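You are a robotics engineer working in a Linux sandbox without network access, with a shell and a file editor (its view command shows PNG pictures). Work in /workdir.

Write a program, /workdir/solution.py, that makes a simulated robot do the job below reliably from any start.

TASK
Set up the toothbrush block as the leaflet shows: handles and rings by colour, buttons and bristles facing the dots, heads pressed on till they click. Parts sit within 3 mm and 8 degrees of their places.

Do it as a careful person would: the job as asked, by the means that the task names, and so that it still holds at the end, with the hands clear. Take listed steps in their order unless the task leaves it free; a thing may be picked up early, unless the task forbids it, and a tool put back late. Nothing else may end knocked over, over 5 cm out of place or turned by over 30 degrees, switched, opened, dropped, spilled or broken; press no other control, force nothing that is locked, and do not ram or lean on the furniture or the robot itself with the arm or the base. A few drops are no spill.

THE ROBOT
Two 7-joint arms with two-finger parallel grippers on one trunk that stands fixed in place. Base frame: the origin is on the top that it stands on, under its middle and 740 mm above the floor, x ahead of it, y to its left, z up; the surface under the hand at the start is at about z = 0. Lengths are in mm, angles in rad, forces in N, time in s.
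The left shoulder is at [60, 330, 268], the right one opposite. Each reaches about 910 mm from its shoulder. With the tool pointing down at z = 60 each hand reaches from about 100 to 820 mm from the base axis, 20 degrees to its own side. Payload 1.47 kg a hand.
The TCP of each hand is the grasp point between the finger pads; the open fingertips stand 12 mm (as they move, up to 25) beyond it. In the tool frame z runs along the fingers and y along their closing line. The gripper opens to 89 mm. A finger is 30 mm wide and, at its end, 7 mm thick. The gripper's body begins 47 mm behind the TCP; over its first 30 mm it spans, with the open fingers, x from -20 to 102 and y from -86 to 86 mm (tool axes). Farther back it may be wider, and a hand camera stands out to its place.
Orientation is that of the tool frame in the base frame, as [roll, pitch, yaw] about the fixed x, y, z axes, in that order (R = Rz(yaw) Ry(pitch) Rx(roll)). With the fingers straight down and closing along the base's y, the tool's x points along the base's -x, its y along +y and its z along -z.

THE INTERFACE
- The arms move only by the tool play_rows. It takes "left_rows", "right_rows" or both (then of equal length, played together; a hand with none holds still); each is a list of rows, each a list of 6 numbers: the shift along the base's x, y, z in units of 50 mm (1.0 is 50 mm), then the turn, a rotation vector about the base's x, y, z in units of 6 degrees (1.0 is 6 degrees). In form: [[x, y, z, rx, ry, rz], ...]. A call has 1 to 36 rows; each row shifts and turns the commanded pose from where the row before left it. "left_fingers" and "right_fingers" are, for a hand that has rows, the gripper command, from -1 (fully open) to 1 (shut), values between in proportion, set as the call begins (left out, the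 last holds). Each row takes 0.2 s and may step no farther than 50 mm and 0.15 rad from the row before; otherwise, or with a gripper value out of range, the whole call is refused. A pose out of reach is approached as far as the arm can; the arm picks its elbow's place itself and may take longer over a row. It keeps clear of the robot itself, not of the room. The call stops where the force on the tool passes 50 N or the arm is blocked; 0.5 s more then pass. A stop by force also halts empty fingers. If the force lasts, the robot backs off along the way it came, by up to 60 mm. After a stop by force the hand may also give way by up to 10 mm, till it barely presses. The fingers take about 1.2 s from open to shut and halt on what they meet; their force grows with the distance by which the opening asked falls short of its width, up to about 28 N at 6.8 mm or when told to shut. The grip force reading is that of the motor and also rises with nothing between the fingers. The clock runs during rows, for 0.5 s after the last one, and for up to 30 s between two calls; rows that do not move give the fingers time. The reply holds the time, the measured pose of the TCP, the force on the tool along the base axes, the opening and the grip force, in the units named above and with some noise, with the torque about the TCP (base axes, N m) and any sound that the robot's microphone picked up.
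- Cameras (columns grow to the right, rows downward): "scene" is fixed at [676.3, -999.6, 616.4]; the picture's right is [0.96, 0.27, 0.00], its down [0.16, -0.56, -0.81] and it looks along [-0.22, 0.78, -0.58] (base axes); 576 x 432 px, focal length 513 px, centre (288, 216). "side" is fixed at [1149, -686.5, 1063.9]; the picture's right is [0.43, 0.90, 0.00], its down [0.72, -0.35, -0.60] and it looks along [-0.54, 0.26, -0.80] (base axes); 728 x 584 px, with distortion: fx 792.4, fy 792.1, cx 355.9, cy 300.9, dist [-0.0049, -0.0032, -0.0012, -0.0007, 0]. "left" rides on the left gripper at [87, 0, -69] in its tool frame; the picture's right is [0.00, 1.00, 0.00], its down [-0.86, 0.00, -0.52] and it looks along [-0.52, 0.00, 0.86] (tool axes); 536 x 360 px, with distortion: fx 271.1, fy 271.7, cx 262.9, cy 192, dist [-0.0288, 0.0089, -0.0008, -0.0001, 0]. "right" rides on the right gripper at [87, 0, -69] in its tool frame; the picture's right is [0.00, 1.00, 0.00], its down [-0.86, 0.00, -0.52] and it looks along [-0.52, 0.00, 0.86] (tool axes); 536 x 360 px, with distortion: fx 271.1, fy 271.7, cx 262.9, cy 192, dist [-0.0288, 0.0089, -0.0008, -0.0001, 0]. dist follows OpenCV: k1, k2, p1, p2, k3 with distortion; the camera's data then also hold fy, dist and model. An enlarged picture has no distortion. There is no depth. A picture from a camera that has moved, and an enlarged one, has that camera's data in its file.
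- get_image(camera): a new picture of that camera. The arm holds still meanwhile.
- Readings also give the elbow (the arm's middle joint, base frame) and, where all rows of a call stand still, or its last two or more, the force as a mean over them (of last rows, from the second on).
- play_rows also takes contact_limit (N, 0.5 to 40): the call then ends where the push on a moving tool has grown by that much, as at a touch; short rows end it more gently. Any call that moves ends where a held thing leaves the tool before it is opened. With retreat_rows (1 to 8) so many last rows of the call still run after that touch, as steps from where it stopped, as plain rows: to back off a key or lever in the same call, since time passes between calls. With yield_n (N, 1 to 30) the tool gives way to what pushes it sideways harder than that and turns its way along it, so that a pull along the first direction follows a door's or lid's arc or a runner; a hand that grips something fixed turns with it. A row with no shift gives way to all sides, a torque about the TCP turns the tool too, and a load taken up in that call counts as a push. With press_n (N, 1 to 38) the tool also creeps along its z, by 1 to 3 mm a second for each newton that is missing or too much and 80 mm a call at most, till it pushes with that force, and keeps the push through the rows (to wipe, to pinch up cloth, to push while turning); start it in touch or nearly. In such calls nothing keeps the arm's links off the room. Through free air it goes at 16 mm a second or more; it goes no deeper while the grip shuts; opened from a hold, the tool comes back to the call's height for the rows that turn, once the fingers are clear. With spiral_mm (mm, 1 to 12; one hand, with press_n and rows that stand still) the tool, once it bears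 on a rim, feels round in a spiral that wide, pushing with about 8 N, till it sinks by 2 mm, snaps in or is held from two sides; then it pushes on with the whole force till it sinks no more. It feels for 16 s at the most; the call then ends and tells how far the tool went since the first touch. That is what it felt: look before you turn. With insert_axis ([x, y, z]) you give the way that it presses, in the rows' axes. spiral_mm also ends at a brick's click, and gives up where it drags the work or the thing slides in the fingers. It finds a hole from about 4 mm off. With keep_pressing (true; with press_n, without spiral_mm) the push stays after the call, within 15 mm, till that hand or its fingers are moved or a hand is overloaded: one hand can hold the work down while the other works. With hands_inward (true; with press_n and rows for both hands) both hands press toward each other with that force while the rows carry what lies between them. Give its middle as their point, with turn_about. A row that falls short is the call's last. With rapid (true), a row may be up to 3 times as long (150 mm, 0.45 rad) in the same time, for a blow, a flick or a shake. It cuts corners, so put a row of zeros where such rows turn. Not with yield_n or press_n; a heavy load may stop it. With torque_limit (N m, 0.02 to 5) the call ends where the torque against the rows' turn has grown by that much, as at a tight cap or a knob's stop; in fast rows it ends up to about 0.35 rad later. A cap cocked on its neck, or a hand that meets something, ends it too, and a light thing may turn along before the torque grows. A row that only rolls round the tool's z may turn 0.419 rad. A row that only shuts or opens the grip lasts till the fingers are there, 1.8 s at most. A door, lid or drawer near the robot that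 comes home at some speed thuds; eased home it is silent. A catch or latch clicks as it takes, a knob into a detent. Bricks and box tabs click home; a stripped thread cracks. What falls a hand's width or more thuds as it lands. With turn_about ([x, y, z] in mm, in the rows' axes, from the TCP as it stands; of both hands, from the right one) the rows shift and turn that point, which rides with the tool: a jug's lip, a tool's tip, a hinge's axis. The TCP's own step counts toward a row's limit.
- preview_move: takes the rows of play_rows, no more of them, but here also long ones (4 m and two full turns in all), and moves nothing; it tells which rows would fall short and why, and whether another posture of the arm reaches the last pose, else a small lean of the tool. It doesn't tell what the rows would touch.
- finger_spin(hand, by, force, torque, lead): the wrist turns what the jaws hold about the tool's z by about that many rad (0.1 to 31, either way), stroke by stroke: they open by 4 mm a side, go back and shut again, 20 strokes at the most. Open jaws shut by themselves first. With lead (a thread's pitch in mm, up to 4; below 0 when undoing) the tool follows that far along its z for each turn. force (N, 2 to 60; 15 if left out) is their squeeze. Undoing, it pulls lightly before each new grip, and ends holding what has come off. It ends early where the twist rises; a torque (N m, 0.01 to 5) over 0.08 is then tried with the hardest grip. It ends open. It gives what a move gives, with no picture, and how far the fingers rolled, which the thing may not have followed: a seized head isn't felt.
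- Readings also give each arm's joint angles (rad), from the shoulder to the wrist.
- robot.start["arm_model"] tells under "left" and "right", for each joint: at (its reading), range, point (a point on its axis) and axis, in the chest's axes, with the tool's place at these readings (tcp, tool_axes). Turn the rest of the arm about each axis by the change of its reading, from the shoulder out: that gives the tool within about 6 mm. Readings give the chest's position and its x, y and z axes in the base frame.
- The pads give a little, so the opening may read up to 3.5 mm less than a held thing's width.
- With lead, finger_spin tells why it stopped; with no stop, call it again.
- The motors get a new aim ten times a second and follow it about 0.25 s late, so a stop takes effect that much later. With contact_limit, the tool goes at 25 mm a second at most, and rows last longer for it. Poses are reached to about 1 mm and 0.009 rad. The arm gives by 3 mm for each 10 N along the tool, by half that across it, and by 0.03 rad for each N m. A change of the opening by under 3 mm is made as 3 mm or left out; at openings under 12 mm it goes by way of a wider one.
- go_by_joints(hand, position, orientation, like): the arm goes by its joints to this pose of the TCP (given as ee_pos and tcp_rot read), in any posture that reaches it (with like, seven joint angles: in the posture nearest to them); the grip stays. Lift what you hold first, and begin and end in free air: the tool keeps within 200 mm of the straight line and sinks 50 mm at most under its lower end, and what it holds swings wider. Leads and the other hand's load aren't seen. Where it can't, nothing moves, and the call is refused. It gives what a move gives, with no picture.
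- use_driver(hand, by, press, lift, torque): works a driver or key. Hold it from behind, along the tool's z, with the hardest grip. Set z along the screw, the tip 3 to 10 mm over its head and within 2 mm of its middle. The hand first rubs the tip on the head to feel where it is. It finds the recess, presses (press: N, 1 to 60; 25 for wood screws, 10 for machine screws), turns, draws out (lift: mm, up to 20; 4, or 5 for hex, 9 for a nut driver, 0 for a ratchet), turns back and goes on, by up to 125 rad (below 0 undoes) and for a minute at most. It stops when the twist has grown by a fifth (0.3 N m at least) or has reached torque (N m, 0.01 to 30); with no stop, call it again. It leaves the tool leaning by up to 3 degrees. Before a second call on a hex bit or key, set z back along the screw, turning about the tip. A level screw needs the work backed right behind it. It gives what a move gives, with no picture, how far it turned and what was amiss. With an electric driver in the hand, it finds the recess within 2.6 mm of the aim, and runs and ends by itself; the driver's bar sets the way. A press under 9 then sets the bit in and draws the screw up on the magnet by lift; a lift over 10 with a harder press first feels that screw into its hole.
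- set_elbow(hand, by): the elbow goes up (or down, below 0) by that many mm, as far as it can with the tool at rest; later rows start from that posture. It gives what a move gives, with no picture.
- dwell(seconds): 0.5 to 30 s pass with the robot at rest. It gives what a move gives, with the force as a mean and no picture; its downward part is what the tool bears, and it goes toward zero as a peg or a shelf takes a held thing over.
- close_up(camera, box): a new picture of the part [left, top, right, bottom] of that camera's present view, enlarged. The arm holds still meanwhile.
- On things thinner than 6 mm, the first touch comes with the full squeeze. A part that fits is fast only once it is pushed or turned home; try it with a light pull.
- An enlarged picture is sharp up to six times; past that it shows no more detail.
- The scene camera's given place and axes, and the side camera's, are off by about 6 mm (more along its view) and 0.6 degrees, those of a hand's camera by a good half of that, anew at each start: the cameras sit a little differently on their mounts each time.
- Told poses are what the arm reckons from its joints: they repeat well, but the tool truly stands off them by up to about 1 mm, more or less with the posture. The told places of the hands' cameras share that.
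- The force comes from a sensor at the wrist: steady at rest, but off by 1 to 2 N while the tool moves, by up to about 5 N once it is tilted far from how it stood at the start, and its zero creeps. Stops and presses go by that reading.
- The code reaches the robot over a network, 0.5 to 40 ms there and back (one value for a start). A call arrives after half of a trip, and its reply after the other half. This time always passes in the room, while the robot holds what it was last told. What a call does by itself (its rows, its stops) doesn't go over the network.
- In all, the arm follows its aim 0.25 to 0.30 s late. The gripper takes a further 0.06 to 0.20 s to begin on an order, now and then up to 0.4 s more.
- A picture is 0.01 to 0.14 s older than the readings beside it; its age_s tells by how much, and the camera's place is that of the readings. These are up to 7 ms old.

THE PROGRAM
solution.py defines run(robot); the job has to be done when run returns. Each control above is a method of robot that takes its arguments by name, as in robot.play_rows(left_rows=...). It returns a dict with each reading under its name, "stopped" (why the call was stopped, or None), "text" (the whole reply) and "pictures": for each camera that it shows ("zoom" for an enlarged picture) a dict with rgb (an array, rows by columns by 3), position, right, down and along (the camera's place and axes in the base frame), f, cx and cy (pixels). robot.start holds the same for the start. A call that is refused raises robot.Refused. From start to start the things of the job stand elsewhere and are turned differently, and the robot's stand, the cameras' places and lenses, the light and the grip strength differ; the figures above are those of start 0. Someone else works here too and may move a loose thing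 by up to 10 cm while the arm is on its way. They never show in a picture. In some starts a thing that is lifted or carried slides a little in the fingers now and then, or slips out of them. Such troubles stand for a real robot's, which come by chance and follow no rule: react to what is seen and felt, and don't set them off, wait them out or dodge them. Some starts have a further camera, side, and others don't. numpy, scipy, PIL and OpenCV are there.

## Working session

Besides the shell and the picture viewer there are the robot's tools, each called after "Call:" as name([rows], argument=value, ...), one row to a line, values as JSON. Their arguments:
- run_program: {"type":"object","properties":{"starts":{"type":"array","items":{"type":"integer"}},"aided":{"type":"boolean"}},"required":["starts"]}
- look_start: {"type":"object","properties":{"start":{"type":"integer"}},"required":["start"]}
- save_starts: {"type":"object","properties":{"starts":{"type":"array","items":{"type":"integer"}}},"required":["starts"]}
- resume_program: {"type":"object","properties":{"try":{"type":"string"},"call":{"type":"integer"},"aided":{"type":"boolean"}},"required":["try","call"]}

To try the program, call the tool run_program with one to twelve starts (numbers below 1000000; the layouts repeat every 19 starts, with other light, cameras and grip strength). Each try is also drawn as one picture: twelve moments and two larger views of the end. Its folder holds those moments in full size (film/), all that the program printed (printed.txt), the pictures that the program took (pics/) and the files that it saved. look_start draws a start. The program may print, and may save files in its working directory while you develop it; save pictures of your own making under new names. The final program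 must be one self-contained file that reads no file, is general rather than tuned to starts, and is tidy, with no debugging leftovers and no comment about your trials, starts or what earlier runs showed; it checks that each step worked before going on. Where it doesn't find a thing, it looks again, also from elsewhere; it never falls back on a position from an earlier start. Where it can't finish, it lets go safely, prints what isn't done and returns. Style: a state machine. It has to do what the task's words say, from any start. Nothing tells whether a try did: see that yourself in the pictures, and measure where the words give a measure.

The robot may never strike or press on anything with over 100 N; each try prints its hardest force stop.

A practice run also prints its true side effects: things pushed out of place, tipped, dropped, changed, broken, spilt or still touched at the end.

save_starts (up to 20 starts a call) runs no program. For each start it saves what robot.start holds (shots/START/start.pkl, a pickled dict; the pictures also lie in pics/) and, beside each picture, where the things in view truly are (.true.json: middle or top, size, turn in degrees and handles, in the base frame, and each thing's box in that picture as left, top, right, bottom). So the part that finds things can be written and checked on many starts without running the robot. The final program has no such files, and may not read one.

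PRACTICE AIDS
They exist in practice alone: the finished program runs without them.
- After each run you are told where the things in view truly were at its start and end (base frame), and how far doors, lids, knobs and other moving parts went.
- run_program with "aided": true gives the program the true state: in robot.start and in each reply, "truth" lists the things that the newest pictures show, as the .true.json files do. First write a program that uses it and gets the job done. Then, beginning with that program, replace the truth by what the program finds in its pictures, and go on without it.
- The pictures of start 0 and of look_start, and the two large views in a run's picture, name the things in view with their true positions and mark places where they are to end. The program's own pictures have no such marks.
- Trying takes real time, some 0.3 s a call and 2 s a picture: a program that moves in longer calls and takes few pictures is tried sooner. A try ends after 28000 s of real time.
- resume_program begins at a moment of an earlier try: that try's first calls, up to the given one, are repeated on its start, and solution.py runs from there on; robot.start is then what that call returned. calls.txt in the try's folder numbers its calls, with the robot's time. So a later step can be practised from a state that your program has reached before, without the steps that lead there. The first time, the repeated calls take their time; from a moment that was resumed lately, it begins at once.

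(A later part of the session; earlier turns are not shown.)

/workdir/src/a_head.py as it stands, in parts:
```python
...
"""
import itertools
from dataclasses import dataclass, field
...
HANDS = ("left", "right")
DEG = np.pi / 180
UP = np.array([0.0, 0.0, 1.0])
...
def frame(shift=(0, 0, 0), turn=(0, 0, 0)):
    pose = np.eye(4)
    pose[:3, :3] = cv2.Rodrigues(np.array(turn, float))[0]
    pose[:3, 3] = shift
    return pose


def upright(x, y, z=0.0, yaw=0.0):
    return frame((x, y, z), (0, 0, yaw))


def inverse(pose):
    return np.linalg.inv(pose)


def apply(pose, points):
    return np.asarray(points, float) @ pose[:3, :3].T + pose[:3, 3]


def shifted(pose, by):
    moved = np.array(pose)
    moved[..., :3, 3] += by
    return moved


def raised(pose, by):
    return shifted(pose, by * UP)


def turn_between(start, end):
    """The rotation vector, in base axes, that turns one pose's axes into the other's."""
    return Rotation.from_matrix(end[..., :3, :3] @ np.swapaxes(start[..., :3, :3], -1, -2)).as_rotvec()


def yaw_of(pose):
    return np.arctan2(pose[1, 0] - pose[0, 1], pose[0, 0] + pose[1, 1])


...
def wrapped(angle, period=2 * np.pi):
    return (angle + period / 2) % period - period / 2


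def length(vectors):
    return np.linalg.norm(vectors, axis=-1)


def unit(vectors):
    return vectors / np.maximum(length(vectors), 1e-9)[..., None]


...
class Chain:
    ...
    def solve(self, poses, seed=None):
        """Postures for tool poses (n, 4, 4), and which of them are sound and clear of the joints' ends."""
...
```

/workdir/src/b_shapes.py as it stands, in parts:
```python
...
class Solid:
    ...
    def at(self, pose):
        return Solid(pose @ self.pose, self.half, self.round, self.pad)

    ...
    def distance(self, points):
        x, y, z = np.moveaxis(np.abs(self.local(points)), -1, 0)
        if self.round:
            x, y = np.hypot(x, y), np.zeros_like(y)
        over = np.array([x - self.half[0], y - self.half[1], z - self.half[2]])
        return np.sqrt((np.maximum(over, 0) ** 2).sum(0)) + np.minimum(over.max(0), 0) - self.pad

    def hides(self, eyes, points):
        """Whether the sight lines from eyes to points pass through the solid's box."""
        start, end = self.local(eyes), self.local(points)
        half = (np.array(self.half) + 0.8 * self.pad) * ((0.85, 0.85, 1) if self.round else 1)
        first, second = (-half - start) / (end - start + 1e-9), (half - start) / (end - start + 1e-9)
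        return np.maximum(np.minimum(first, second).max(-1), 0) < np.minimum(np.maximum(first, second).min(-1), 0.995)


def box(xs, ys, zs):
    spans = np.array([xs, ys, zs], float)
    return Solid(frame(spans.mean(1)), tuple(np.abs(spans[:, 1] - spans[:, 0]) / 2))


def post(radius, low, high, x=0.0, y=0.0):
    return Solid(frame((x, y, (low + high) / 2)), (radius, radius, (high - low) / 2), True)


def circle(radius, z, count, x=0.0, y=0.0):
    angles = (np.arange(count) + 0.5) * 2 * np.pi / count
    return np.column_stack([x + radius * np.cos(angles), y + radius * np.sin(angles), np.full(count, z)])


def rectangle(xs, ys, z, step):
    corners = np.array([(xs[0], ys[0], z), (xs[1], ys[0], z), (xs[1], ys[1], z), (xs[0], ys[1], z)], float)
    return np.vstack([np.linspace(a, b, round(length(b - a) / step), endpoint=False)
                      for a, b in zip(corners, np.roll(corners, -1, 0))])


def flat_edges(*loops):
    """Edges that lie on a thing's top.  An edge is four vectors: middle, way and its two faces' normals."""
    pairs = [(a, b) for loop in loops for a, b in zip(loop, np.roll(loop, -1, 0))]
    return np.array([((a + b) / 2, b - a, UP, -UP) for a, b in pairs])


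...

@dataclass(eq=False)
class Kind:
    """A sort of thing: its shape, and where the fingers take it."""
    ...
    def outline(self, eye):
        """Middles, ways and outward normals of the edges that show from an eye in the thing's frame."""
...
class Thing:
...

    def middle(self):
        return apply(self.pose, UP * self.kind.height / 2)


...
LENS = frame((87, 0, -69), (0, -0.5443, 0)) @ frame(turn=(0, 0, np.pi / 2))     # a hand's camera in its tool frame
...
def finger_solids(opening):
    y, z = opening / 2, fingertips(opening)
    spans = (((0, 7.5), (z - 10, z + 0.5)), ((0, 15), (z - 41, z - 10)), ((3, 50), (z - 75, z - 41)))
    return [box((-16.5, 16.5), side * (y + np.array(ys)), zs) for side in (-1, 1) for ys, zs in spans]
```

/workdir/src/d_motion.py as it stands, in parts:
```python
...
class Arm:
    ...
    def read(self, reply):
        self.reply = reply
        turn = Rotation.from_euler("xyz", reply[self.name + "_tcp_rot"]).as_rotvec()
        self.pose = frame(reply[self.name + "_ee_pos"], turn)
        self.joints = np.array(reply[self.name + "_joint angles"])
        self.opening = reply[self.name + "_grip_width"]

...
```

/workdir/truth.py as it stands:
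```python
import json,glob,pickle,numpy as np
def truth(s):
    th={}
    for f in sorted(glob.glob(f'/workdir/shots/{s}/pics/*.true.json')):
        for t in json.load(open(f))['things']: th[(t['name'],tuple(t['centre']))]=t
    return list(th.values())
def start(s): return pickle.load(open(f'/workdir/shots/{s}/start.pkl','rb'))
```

View /tmp/a.png

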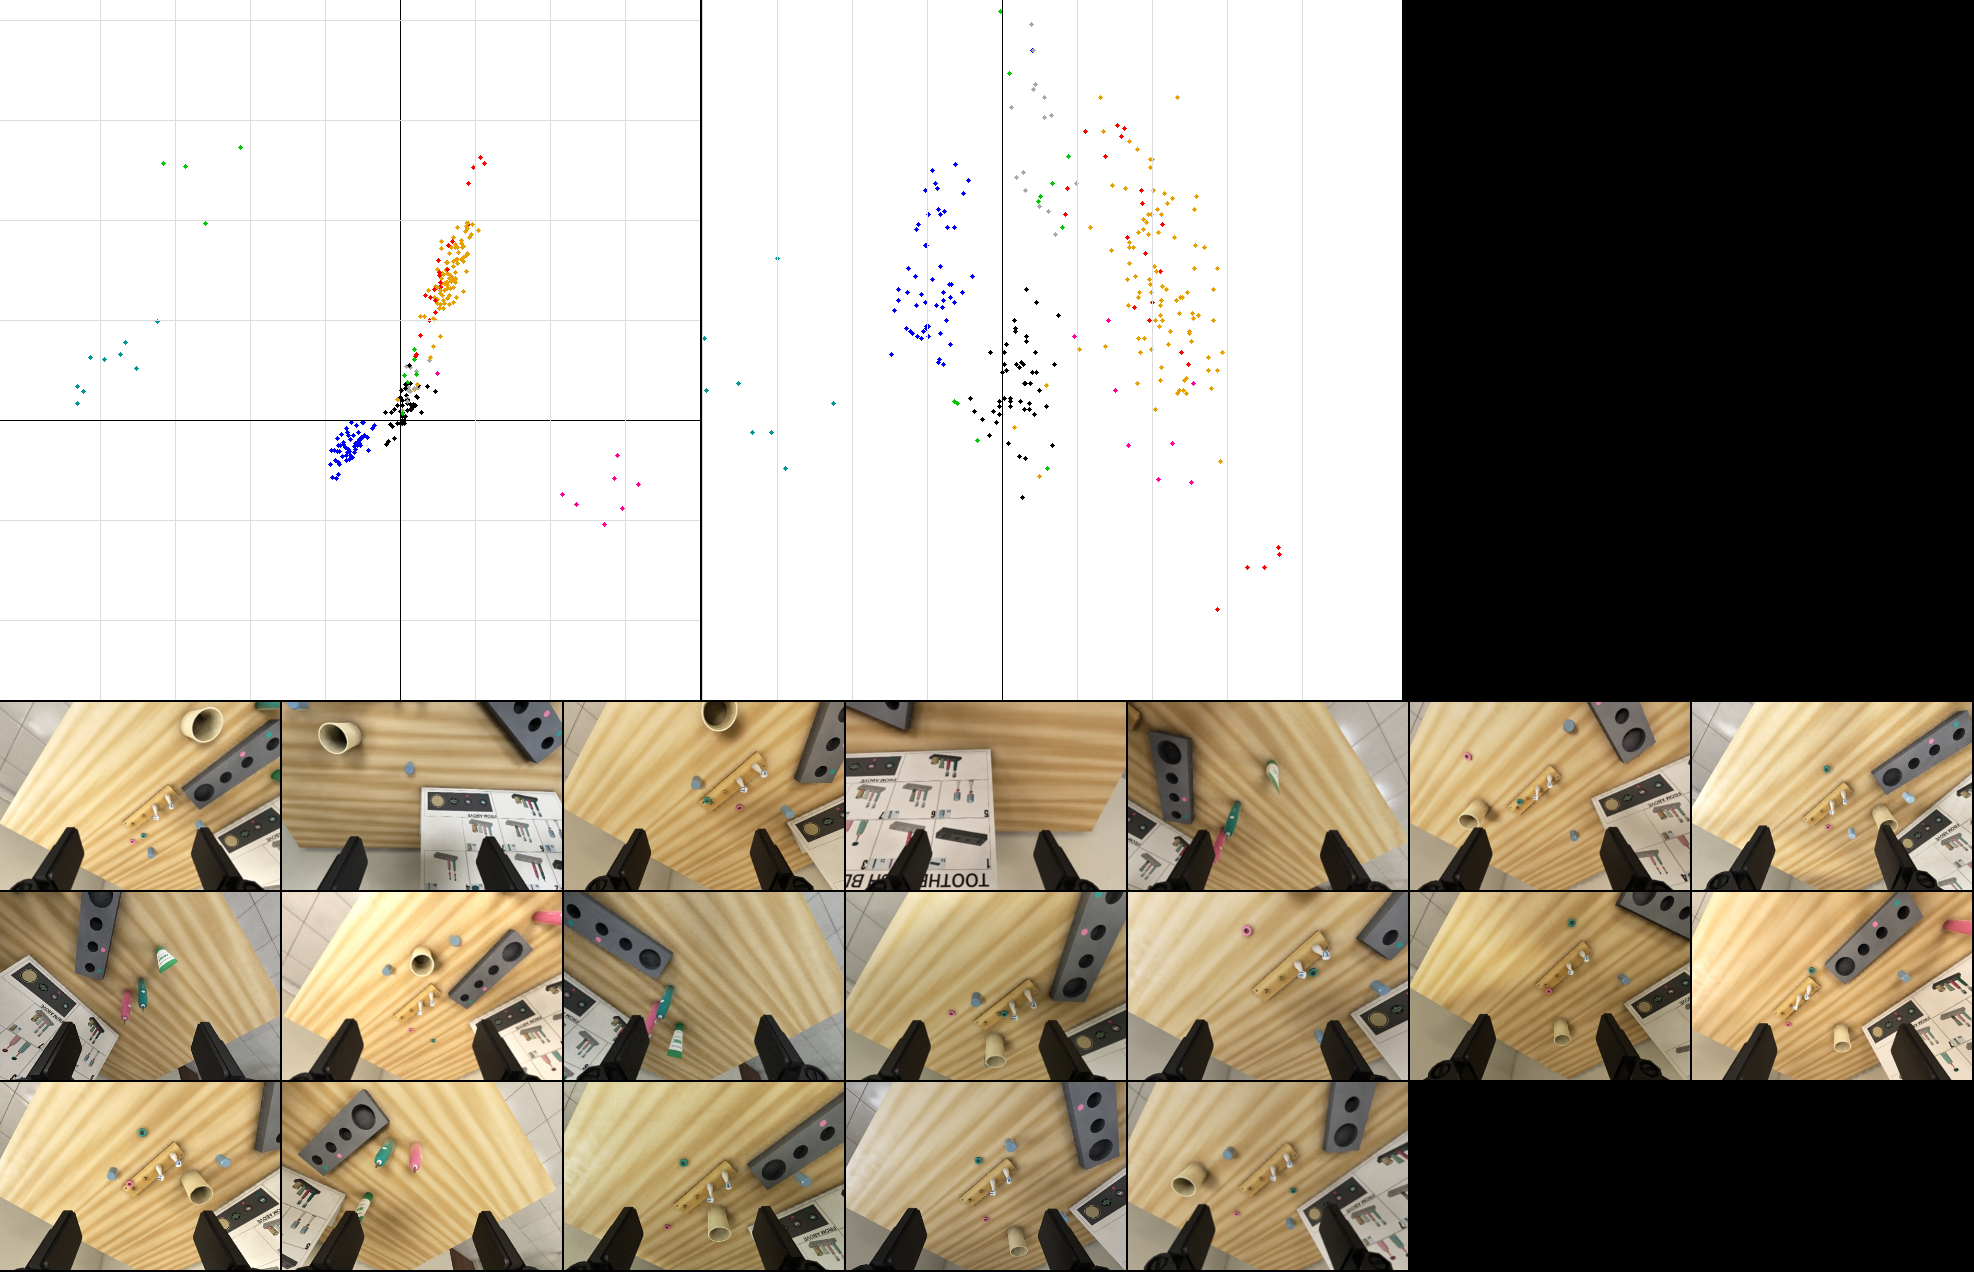

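```bash
cd /workdir; python3 - <<'E'
import re
s=open('src/b_shapes.py').read()
a=s.index('def flat_edges'); b=s.index('@dataclass(eq=False)\nclass Thing')
new='''class Patch:
    """A flat patch on a thing's face, given by its border counterclockwise.

    An edge is four vectors: its middle, its way, and the normals of the two faces that meet in it.
    The paint names what sets the inside off from its surroundings in a picture.
    """

    def __init__(self, paint, border, pose=np.eye(4)):
        start, end, normal = apply(pose, border), apply(pose, np.roll(border, -1, 0)), pose[:3, 2]
        outward = 0.01 * unit(np.cross(end - start, normal))
        self.paint = paint
        self.edges = np.stack([(start + end) / 2, end - start, outward + normal, outward - normal], 1)


class Body:
    """A stack of round or oval sections (z, radius in x[, radius in y]) about the z of a pose."""

    def __init__(self, paint, sections, pose=np.eye(4), sides=40):
        self.paint, self.to_own = paint, inverse(pose)
        self.sections = rows = np.array([(row[1], row[-1], row[0]) for row in sections], float)
        ends = rows[[0, -1]] * (0.01, 0.01, 1)
        between = [np.linspace(a, b, 1 + int(length(b - a) / 2.5), endpoint=False) for a, b in zip(rows, rows[1:])]
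        net = apply(pose, np.vstack([ends[:1], *between, rows[-1:], ends[1:]])[:, None] * circle(1, 1, sides))
        after = np.roll(net, -1, 1)
        faces = unit(np.cross(after[1:] - net[:-1], net[1:] - after[:-1]))
        around = np.stack([(net + after)[1:-1] / 2, (after - net)[1:-1], faces[:-1], faces[1:]], 2)
        along = np.stack([(net[1:] + net[:-1]) / 2, net[1:] - net[:-1], faces, np.roll(faces, 1, 1)], 2)[1:-1]
        self.edges = np.vstack([around.reshape(-1, 4, 3), along.reshape(-1, 4, 3)])

    def encloses(self, points):
        x, y, z = np.moveaxis(apply(self.to_own, points), -1, 0)
        a, b = (np.maximum(np.interp(z, self.sections[:, 2], self.sections[:, i], 0, 0) - 0.1, 1e-6) for i in (0, 1))
        return (x / a) ** 2 + (y / b) ** 2 < 1


@dataclass(eq=False)
class Kind:
    """A sort of thing: its shape, its looks, and where the fingers take it."""
    solids: list
    pieces: list
    mark: tuple = ()        # a paint, and a point that always shows it
    grain: float = 4.0      # the step of a search for it
    period: float = 0.0     # the turn about its axis after which it looks the same; 0 for any
    holds: tuple = ()       # (height on the axis, width there, depth from the fingertips, offset along the pads)
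    lead: float = 0.0       # the way it goes down into or over its seat

    def __post_init__(self):
        self.edges = np.vstack([piece.edges for piece in self.pieces])
        self.owners = np.repeat(np.arange(len(self.pieces)), [len(piece.edges) for piece in self.pieces])
        self.sharp = np.sum(self.edges[:, 2] * self.edges[:, 3], 1) < 0.8
        self.height = self.edges[:, 0, 2].max()
        self.radius = length(self.edges[:, 0, :2]).max()

    def showing(self, eye):
        """The edges that show from an eye in the thing's frame, and which of them bound its outline."""
        facing = np.einsum("ij,ikj->ki", unit(eye - self.edges[:, 0]), self.edges[:, 2:])
        bounding = facing[0] * facing[1] < 0
        chosen = np.flatnonzero(bounding | self.sharp & (facing.min(0) > 0.1))
        middles = self.edges[chosen, :1]
        rays = middles + np.geomspace(0.6, 160, 40)[:, None] * unit(eye - middles)
        for piece in self.pieces:
            if isinstance(piece, Body):
                clear = ~piece.encloses(rays).any(1)
                chosen, rays = chosen[clear], rays[clear]
        return chosen, bounding[chosen]

    def balls(self):
        """Spheres (x, y, z, radius) that fill the thing roughly."""
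        rows = []
        for solid in self.solids:
            radius, reach = solid.half[0], max(solid.half[2] - solid.half[0], 0)
            heights = np.linspace(-reach, reach, 2 + int(reach / 5))
            rows += [(*(solid.pose[:3, 3] + z * UP), radius) for z in heights]
        return np.array(rows)


HOLES = {"teal": (-98, 14.2), "pink": (-36, 14.2), "tube": (22, 15.7), "beaker": (88, 28.0)}    # x and radius
BLOCK_TOP, HOLE_FLOOR, RACK_TOP = 30.0, 7.0, 10.0
FRONT = frame(turn=(np.pi / 2, 0, 0))                           # z toward a part's front
SHEET = frame((0, -96, 3), (62 * DEG, 0, 0))                    # the leaflet's face, y up the page
FULL_TURN = 2 * np.pi

BLOCK = Kind([box((-128, 128), (-42, 42), (0, BLOCK_TOP))],
             [Patch("grey", rectangle((-128, 128), (-42, 42), BLOCK_TOP, 6)),
              *(Patch("dark", circle(radius, BLOCK_TOP, 36, x)) for x, radius in HOLES.values()),
              *(Patch(colour, circle(6, BLOCK_TOP, 24, HOLES[colour][0], -28)) for colour in ("teal", "pink"))],
             mark=("grey", (-7, 0, BLOCK_TOP)), grain=6, period=FULL_TURN)
RACK = Kind([box((-25, 175), (-25, 25), (0, RACK_TOP))] + [post(5, 0, 26, x) for x in (0, 50, 100, 150)],
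            [Patch("light", rectangle((-25, 175), (-25, 25), RACK_TOP, 4))], period=FULL_TURN)
LEAFLET = Kind([box((-220, 220), (-8, 305), (-130, 8)).at(SHEET)],
               [Patch("cool", rectangle((-210, 210), (0, 297), 0, 14), SHEET),
                Patch("dark", rectangle((14, 190), (16, 74), 0, 4), SHEET)],
               mark=("grey", apply(SHEET, (100, 45, 0))), grain=9, period=FULL_TURN)
HANDLE = Kind([post(13.5, 0, 132), post(4, 132, 158)],
              [Body("own", [(0, 12.3), (1.5, 13.4), (80, 13.5), (100, 13.1), (118, 12.1), (132, 10.3)]),
               Body("plain", [(132, 4.2), (137.5, 4.2)], sides=12),
               Body("plain", [(137.5, 2.1), (156, 2.1), (158, 1.2)], sides=10),
               Body("plain", [(12.6, 5), (14.4, 5)], raised(FRONT, 90), 24)],
              mark=("own", (0, 0, 115)), period=FULL_TURN, holds=[(100, 26.5, 10, 0), (70, 27, 10, 0)], lead=23)
RING = Kind([post(10, 0, 6)], [Body("own", [(0, 9.2), (0.8, 10), (5.2, 10), (6, 9.2)])],
            mark=("own", (7, 0, 6)), grain=2.5, holds=[(3.5, 20, 2.2, 0), (4, 20, 1.8, 9), (4, 20, 1.8, -9)], lead=26)
HEAD = Kind([post(7.5, 0, 55), post(9, 55, 69, y=-3)],
            [Body("cool", [(0, 7.3), (13, 7.3), (42, 3.5), (56, 3.0)], sides=32),
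             Body("cool", [(-2.6, 6.5), (2.6, 6.5)], raised(FRONT, 62.2), 28),
             Body("cool", [(2.6, 5.7), (9.7, 5.7)], raised(FRONT, 62.2), 20)],
            mark=("cool", (0, 0, 62)), grain=3, period=FULL_TURN,
            holds=[(9, 15, 5, 0), (9, 15, 4, 8), (9, 15, 4, -8)], lead=7)
COVER = Kind([post(13.5, 0, 36)], [Body("cool", [(0, 13.4), (33.5, 13.4), (36, 11)])],
             mark=("blue", (0, 0, 30)), holds=[(23, 27, 9, 0)], lead=34)
TUBE = Kind([post(15, 0, 40), box((-19.5, 19.5), (-13, 13), (40, 85)), box((-23, 23), (-7, 7), (85, 130))],
            [Body("green", [(0, 15), (25, 15), (37, 15.6, 13.4)]), Body("cool", [(37, 15.6, 13.4), (108, 21.6, 3.6)]),
             Body("green", [(108, 21.6, 3.6), (130, 23, 0.6)])],
            mark=("green", (0, 0, 122)), period=np.pi, holds=[(100, 13, 10, 0)], lead=23)
BEAKER = Kind([post(29.5, 0, 85)],
              [Body("light", [(0, 26.5), (25, 27), (85, 29.5)], sides=48), Patch("dark", circle(27.2, 85, 72))],
              mark=("dark", (0, 0, 85)), grain=3, holds=[(80, 59, 12, 0)], lead=23)


'''
open('src/b_shapes.py','w').write(s[:a]+new+s[b:])
E
cat > src/c_vision.py <<'E'


# --------------------------------------------------------------------------- pictures

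PAINTS = ("teal", "pink", "green", "blue", "grey", "cool", "plain", "dark", "light")


def ramp(values, none, full):
    return np.clip((values - none) / (full - none), 0, 1)


class View:
    """A picture without distortion, with its camera's pose and the solids of the hand that shows in it."""

    def __init__(self, picture, mount=np.eye(4), opening=None):
        self.rgb = np.ascontiguousarray(picture["rgb"])
        self.focus = np.array([picture["f"], picture.get("fy", picture["f"])])
        self.centre = np.array([picture["cx"], picture["cy"]]) - 0.5
        self.size = np.array(self.rgb.shape[1::-1])
        if "dist" in picture:
            matrix = np.vstack([np.column_stack([np.diag(self.focus), self.centre]), UP])
            maps = cv2.initUndistortRectifyMap(matrix, np.array(picture["dist"], float), None, matrix,
                                               self.size.tolist(), cv2.CV_32FC1)
            self.rgb = cv2.remap(self.rgb, *maps, cv2.INTER_LINEAR, borderMode=cv2.BORDER_REPLICATE)
        axes = np.column_stack([picture[axis] for axis in ("right", "down", "along")])
        self.told = frame(picture["position"], Rotation.from_matrix(axes).as_rotvec())
        self.pose = self.told @ mount
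        self.tool = self.told @ inverse(LENS)
        self.fingers = [] if opening is None else [solid.at(self.tool) for solid in finger_solids(opening)]

    @property
    def eye(self):
        return self.pose[:3, 3]

    def project(self, points):
        seen = (points - self.eye) @ self.pose[:3, :3]
        return self.centre + self.focus * seen[..., :2] / np.maximum(seen[..., 2:], 1)

    def scale(self, point):
        """Pixels a millimetre."""
        return self.focus[0] / max((point - self.eye) @ self.pose[:3, 2], 30)

    def frames(self, pixels, border=3):
        return np.all((pixels > border) & (pixels < self.size - 1 - border), axis=-1)

    def sees(self, points, blockers=()):
        seen = self.frames(self.project(points))
        for solid in [*self.fingers, *blockers]:
            seen &= ~solid.hides(self.eye, points)
        return seen

    def in_front(self, blockers, point, radius):
        """Those of the solids that stand near the sight line to a point."""
        line = np.linspace(self.eye, point, 24)
        return [solid for solid in blockers if solid.distance(line).min() < radius + 15]

    @functools.cached_property
    def tones(self):
        return cv2.GaussianBlur(np.log(self.rgb.astype(np.float32) + 25), (0, 0), 0.8)

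    @functools.cached_property
    def paints(self):
        """One map for each of PAINTS; a step of 1 is a clear one, and above 0.5 a pixel may have that paint."""
        red, green, blue = np.moveaxis(np.log(cv2.GaussianBlur(self.rgb.astype(np.float32), (0, 0), 0.7) + 8), 2, 0)
        redder, yellower, warmth, light = red - green, green - blue, red - blue, (red + green + blue) / 3
        darker = (cv2.blur(light, (91, 91)) - light) / 0.3
        return np.dstack([
            ramp(-redder, 0.15, 0.4) * ramp(-warmth, 0.0, 0.25) * ramp(yellower, -0.14, -0.05),
            ramp(redder - yellower, 0.1, 0.3),
            ramp(-redder, 0.03, 0.2) * ramp(yellower + 0.35 * redder, -0.03, 0.06),
            ramp(-warmth, -0.14, 0.1) * ramp(redder, -0.6, -0.4),
            ramp(np.abs(warmth - 0.05), 0.4, 0.2) * ramp(np.percentile(red[::4, ::4], 75) - red, 0.1, 0.35),
            (0.48 - np.clip(warmth, -0.3, 0.8)) / 0.3,
            -np.abs(redder) / 0.3,
            0.5 + darker,
            0.5 - darker]).astype(np.float32)

    def spots(self, pixels):
        """Rows and columns of the pixels nearest to these places."""
        places = np.clip(np.rint(pixels), 0, self.size - 1).astype(int)
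        return places[..., 1], places[..., 0]


class Outline:
    """The edges of a thing that a view would show if it had a given pose."""

    def __init__(self, thing, pose, view, blockers=None, most=400):
        kind = thing.kind
        chosen, bounding = kind.showing(apply(inverse(pose), view.eye))
        points = apply(pose, kind.edges[chosen, 0])
        kept = np.arange(len(chosen)) if blockers is None else np.flatnonzero(view.sees(points, blockers))
        self.share = len(kept) / max(len(chosen), 1)
        kept = kept[np.linspace(0, len(kept) - 1, min(most, len(kept))).astype(int)]
        edges = kind.edges[chosen[kept]] @ pose[:3, :3].T
        self.view, self.points, self.bounding = view, points[kept], bounding[kept]
        self.owners = kind.owners[chosen[kept]]
        self.paints = np.array([thing.paint(piece.paint) for piece in kind.pieces])[self.owners]
        self.scale = view.scale(apply(pose, UP * kind.height / 2))
        self.pixels = view.project(self.points)
        across = unit(view.project(self.points + 0.1 * edges[:, 1]) - self.pixels)[:, ::-1] * (1, -1)
        outward = view.project(self.points + 0.1 * (edges[:, 2] + edges[:, 3])) - self.pixels
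        self.normals = across * np.where(np.sum(across * outward, 1) < 0, -1, 1)[:, None]

    def support(self, slack, shifts=np.zeros((1, 3))):
        """How well the picture bears out each edge (-1 to 1) within a slack in mm, for each shift of the thing."""
        view, reach = self.view, self.normals * max(1.6, slack * self.scale)
        pixels = view.project(self.points + shifts[:, None])
        inside, outside = view.spots(pixels - reach), view.spots(pixels + reach)
        painted = np.clip(view.paints[(*inside, self.paints)] - view.paints[(*outside, self.paints)], -1, 1)
        contrast = np.minimum(np.abs(view.tones[inside] - view.tones[outside]).sum(-1) / 0.4, 1)
        return np.where(self.bounding, 0.75 * painted + 0.25 * contrast, 0.4 * contrast) * view.frames(pixels)

    def offsets(self, slack):
        """Pixels along each edge's normal to the nearest clear step in the picture, and how clear that is."""
        reach = max(2.0, slack * self.scale)
        steps = np.arange(-np.ceil(reach) - 2, np.ceil(reach) + 2.1, 0.5)
        places = (self.pixels[:, None] + steps[:, None] * self.normals[:, None]).astype(np.float32)
        along = (self.normals[:, None, ::-1] * (1.5, -1.5)).astype(np.float32)
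        tones = sum(cv2.remap(self.view.tones, places + side * along, None, cv2.INTER_LINEAR,
                              borderMode=cv2.BORDER_REPLICATE) for side in (-1, 0, 1)) / 3
        slope = length(tones[:, 4:] - tones[:, :-4]) / 2
        before, here, after, steps = slope[:, :-2], slope[:, 1:-1], slope[:, 2:], steps[3:-3]
        worth = ((here >= before) & (here > after)) * np.sqrt(here) * np.exp(-0.7 * (steps / reach) ** 2)
        best = np.arange(len(worth)), worth.argmax(1)
        fine = 0.25 * (after[best] - before[best]) / np.maximum(2 * here[best] - before[best] - after[best], 1e-6)
        return steps[best[1]] + np.clip(fine, -0.5, 0.5), ramp(here[best], 0.012, 0.05) * (worth[best] > 0)


# --------------------------------------------------------------------------- fitting shapes to pictures

@dataclass
class Fit:
    pose: np.ndarray
    sharp: float    # the share of the outline that lies on edges of the picture
    painted: float  # how well the colours agree
    share: float    # the share of the outline that is in sight

    @property
    def worth(self):
        return self.sharp + self.painted


def freedom(shifts, turns=()):
    """Ways in which a pose may be off, as rows of shift and turn, each as long as that error is likely to be."""
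    return np.array([(*shift, 0, 0, 0) for shift in shifts] + [(0, 0, 0, *turn) for turn in turns], float)


ON_TABLE = freedom([(10, 0, 0), (0, 10, 0), (0, 0, 0.3)], [(0, 0, 0.1)])
ANY_WAY = freedom(10 * np.eye(3), 0.15 * np.eye(3))


def nudged(pose, change, pivot):
    return frame(pivot + change[:3], change[3:]) @ frame(-pivot) @ pose


def grid(first, second, reach, step):
    counts = np.arange(-round(reach / step), round(reach / step) + 1) * step
    return (counts[:, None, None] * unit(first) + counts[:, None] * unit(second)).reshape(-1, 3)


def outlines(thing, pose, views, blockers, most=400):
    middle, radius = apply(pose, UP * thing.kind.height / 2), np.hypot(thing.kind.height / 2, thing.kind.radius)
    found = [Outline(thing, pose, view, view.in_front(blockers, middle, radius), most) for view in views]
    return [outline for outline in found if len(outline.points) > 7]


def slide(thing, pose, views, blockers, ways, reach):
    """The best pose among shifts along the first two ways, from coarse to fine."""
    while reach > 1.2:
        step = max(reach / 7, 0.5)
        shifts = grid(ways[0, :3], ways[1, :3], reach, step)
        support = sum(line.support(step, shifts).mean(1) for line in outlines(thing, pose, views, blockers, 150))
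        pose, reach = shifted(pose, shifts[np.argmax(support - 0.02 * length(shifts) / reach)]), 1.5 * step
    return pose


def fit(thing, pose, views, blockers=(), ways=ON_TABLE, reach=8.0, slacks=(2, 1.4, 1, 0.7, 0.45, 0.3)):
    """Draws a thing's outline onto the edges in the views."""
    pose = slide(thing, pose, views, blockers, ways, reach)
    used = np.zeros(len(ways))
    for slack in slacks:
        lines = outlines(thing, pose, views, blockers)
        if not lines:
            break
        pivot = apply(pose, UP * thing.kind.height / 2)
        slopes = np.vstack([np.column_stack([
            np.sum((line.view.project(line.points + 0.01 * (way[:3] + np.cross(way[3:], line.points - pivot)))
                    - line.pixels) * line.normals, 1) * 100 for way in ways]) for line in lines])
        offsets, clear = np.hstack([line.offsets(slack) for line in lines])
        spread = np.hstack([np.full(len(line.points), max(0.6, 0.3 * slack * line.scale)) for line in lines])
        change = np.zeros(len(ways))
        for widen in (3, 2, 1, 1):
            weights = 0.15 * clear / (1 + ((offsets - slopes @ change) / (widen * spread)) ** 2) ** 2
            change = np.linalg.solve(slopes.T * weights @ slopes + np.eye(len(ways)), slopes.T * weights @ offsets - used)
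        used += change
        pose = nudged(pose, change @ ways, pivot)
    return judge(thing, pose, views, blockers)


def judge(thing, pose, views, blockers=()):
    lines = outlines(thing, pose, views, blockers)
    if not lines:
        return Fit(pose, 0.0, 0.0, 0.0)
    sharp, painted = [], []
    for line in lines:
        offsets, clear = line.offsets(0.6)
        sharp += [*(clear * (np.abs(offsets) < max(1.0, 0.35 * line.scale)))[line.bounding]]
        painted += [*line.support(1.2)[0, line.bounding]]
    return Fit(pose, np.mean(sharp + [0]), np.mean(painted + [0]), max(line.share for line in lines))


def search(thing, view, stances, blockers=(), most=3):
    """The likeliest poses of a thing in a whole picture.  A stance is a pose at the origin that it may have."""
    kind, tile = thing.kind, 100.0
    cells = grid(*np.eye(3)[:2], tile / 2, kind.grain)
    tiles = grid(*np.eye(3)[:2], 9 * tile, tile)
    tiles = tiles[(tiles[:, 0] >= -tile) & view.frames(view.project(tiles + UP * kind.height / 2), -60)]
    marked = view.paints[..., thing.paint(kind.mark[0])] > 0.5
    found = []
    for middle in tiles:
        spots = {}
        for stance in stances:
            mark = apply(stance, kind.mark[1])
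            if (height := round(mark[2])) not in spots:
                pixels = view.project(middle + cells + UP * height)
                shifts = cells[marked[view.spots(pixels)] & view.frames(pixels)]
                spots[height] = shifts[view.sees(middle + shifts + UP * height, blockers)] if len(shifts) else shifts
            if len(shifts := spots[height]):
                pose = shifted(stance, middle - mark * (1, 1, 0))
                line = Outline(thing, pose, view, most=70)
                support = line.support(0.8 * kind.grain, shifts)[:, line.bounding].mean(1)
                found.append((support.max(), shifted(pose, shifts[support.argmax()])))
    best = []
    for support, pose in sorted(found, key=lambda entry: -entry[0]):
        ends = apply(pose, [kind.mark[1], (0, 0, 0)])
        if support > 0.2 and all(length(ends - apply(other, [kind.mark[1], (0, 0, 0)])).max() > 20 for _, other in best):
            best.append((support, pose))
            if len(best) == most:
                break
    return best


def standing(kind, height=0.0):
    step = min(2.2 * kind.grain / kind.radius, np.pi / 4) if kind.radius > 20 else FULL_TURN
    return [upright(0, 0, height, yaw) for yaw in np.arange(0, kind.period or 1e-3, step)]
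E
sed -i 's/^import itertools/import functools\nimport itertools/' src/a_head.py
python3 - <<'E'
s=open('/workdir/src/b_shapes.py').read()
s=s.replace('''    def middle(self):''','''    def paint(self, name):
        return PAINTS.index(self.colour if name == "own" else name)

    def middle(self):''')
open('/workdir/src/b_shapes.py','w').write(s)
E
cat > dev.py <<'E'
import glob,time,sys,os
for _f in sorted(glob.glob('/workdir/src/[a-y]_*.py')): exec(compile(open(_f).read(),_f,'exec'))
from truth import *
from rect import hcat,vcat,rect
KN={'block':BLOCK,'handle':HANDLE,'ring':RING,'head':HEAD,'cover':COVER,'tube':TUBE,'beaker':BEAKER,'leaflet':LEAFLET}
def tthing(t):
    k=KN[t['name'].split()[-1]]; c=t['name'].split()[0]
    P=upright(*t['centre'][:2],t['centre'][2]-t['size'][2]/2,t['yaw']*DEG)
    if k is HEAD: P=P@frame((0,1,0))
    return Thing(t['name'],k,c,pose=P)
def draw(view,items,txt='',sc=1):
    im=cv2.resize(view.rgb,None,fx=sc,fy=sc,interpolation=cv2.INTER_AREA if sc<1 else cv2.INTER_CUBIC)
    for th,P,*bl in items:
        o=Outline(th,P,view,bl[0] if bl else ())
        for p,b in zip(o.pixels,o.bounding): cv2.circle(im,tuple((((p+.5)*sc-.5)*8).round().astype(int).tolist()),5,(255,0,0) if b else (0,0,255),-1,cv2.LINE_AA,3)
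    cv2.putText(im,txt,(2,12),0,.42,(255,255,255),3); cv2.putText(im,txt,(2,12),0,.42,(0,0,0),1)
    return im
def perr(P,Q): return (P[:3,3]-Q[:3,3]).round(1).tolist(), round(float(wrapped(yaw_of(P)-yaw_of(Q))/DEG),1)
E
cat > t6.py <<'E'
from dev import *
D=[]
for s in range(38):
    st=start(s)
    for h in HANDS:
        T=frame(st[h+'_ee_pos'],Rotation.from_euler('xyz',st[h+'_tcp_rot']).as_rotvec()); M=inverse(T)@View(st['pictures'][h]).told
        D.append(np.r_[M[:3,3],turn_between(LENS,M)*1000])
print(np.mean(D,0).round(2),np.std(D,0).round(2))
for s in range(0,38):
    st=start(s); T={t['name']:tthing(t) for t in truth(s)}; out=[]
    for n,cams in(('toothbrush block',['scene','side']),('leaflet',['scene','left','right'])):
      for cam in cams:
        v=View(st['pictures'][cam],opening=89 if cam in HANDS else None); t0=time.time(); th=T[n]
        c=search(th,v,standing(th.kind))
        F=[(su,fit(th,p,[v],reach=12,slacks=(6,4,3,2))) for su,p in c]
        ok=lambda f: length(f.pose[:2,3]-th.pose[:2,3])<50 and abs(perr(f.pose,th.pose)[1])<6
        g=[x for x in F if ok(x[1])]; b=[x for x in F if not ok(x[1])]
        fm=lambda L: '%2d,%2d,%2d'%max((f.painted*100,f.sharp*100,su*100) for su,f in L) if L else '--------'
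        out.append(fm(g)+'/'+fm(b))
    print(s,' | '.join(out),'%.1f'%(time.time()-t0),flush=True)
E
time python3 t6.py
```

```text
[ 8.673e+01  3.000e-01 -6.899e+01  6.000e-02  7.500e-01 -1.500e-01] [0.29 0.2  0.28 1.2  1.06 0.94]
0 84,99,79/49,50,51 | 94,99,91/54,47,58 | --------/41,40,50 | --------/29,43,46 | 94,63,61/15,24,100 1.9
1 71,74,82/50,52,53 | 97,98,98/56,46,58 | --------/57,56,54 | --------/41,36,36 | 95,61,75/13,25,55 2.6
2 92,99,97/55,48,58 | 88,99,88/46,46,51 | --------/18,28,24 | 83,51,79/34,40,54 | 96,97,60/12,25,100 3.1
3 66,79,72/51,41,56 | 60,75,58/32,36,46 | --------/37,35,41 | --------/52,47,46 | 87,59,68/39,30,50 2.1
4 88,99,86/44,51,51 | 81,92,79/50,47,53 | --------/54,29,53 | --------/29,24,39 | 59,58,64/41,40,47 1.8
5 88,95,88/51,60,55 | 86,97,90/50,48,55 | --------/47,39,60 | 73,54,83/16,27,67 | --------/41,46,33 1.1
6 95,99,88/60,53,63 | 92,95,88/56,54,62 | --------/42,39,48 | 55,39,48/55,38,41 | --------/27,32,41 2.6
7 90,97,95/54,48,56 | 50,53,54/39,35,56 | --------/37,33,48 | 88,65,63/14,16,51 | 79,68,74/14,27,95 1.8
8 78,93,79/50,50,52 | 90,99,85/53,47,59 | --------/41,34,53 | --------/13,31,94 | --------/50,50,60 1.8
9 68,79,67/52,51,52 | 89,92,84/52,49,59 | --------/45,51,51 | --------/36,32,41 | --------/49,50,43 2.1
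10 83,78,88/48,44,52 | 87,88,86/50,48,51 | --------/38,44,53 | --------/59,56,47 | 93,68,57/18,28,67 2.0
11 97,99,95/60,54,63 | 84,90,88/50,46,57 | 79,59,76/49,44,58 | 80,53,68/21,29,100 | 96,85,68/15,21,81 1.4
12 82,93,84/54,54,54 | 86,99,89/47,45,50 | --------/45,54,46 | --------/17,21,100 | 90,62,55/37,33,47 2.1
13 92,98,91/57,45,57 | 55,60,62/35,35,40 | --------/50,35,50 | 90,81,78/38,31,51 | 83,69,40/22,47,40 1.3
14 77,83,77/50,54,52 | 83,97,81/49,40,54 | --------/50,41,44 | 74,43,73/11,16,100 | --------/29,43,37 0.9
15 84,94,87/48,46,49 | 84,99,87/48,50,53 | --------/44,32,45 | --------/34,31,37 | 58,56,58/19,20,100 1.8
16 83,95,86/49,45,59 | 82,99,84/50,53,54 | --------/31,25,47 | --------/35,49,51 | 94,76,50/16,29,50 1.9
17 86,84,87/51,48,51 | 85,91,87/49,58,52 | --------/41,46,54 | 82,74,76/14,21,95 | 86,73,55/63,43,47 1.7
18 84,94,83/51,47,52 | 72,82,78/42,32,46 | --------/36,33,52 | 63,55,58/31,34,49 | 87,90,56/45,45,49 2.1
19 76,87,73/52,52,55 | 94,99,91/56,42,58 | 71,54,72/31,46,61 | 89,75,60/64,29,46 | --------/48,54,45 2.0
20 83,96,85/49,54,55 | 81,97,86/42,49,50 | --------/40,38,52 | 79,59,63/51,53,41 | --------/46,47,54 3.0
Still running in the background as job /tmp/bash_jobs.1000/3b12032ffec1 (pid 1923)./workdir/src/c_vision.py:231: RuntimeWarning: Mean of empty slice.
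  support = line.support(0.8 * kind.grain, shifts)[:, line.bounding].mean(1)
numpy/_core/_methods.py:136: RuntimeWarning: invalid value encountered in divide
  ret = um.true_divide(
```

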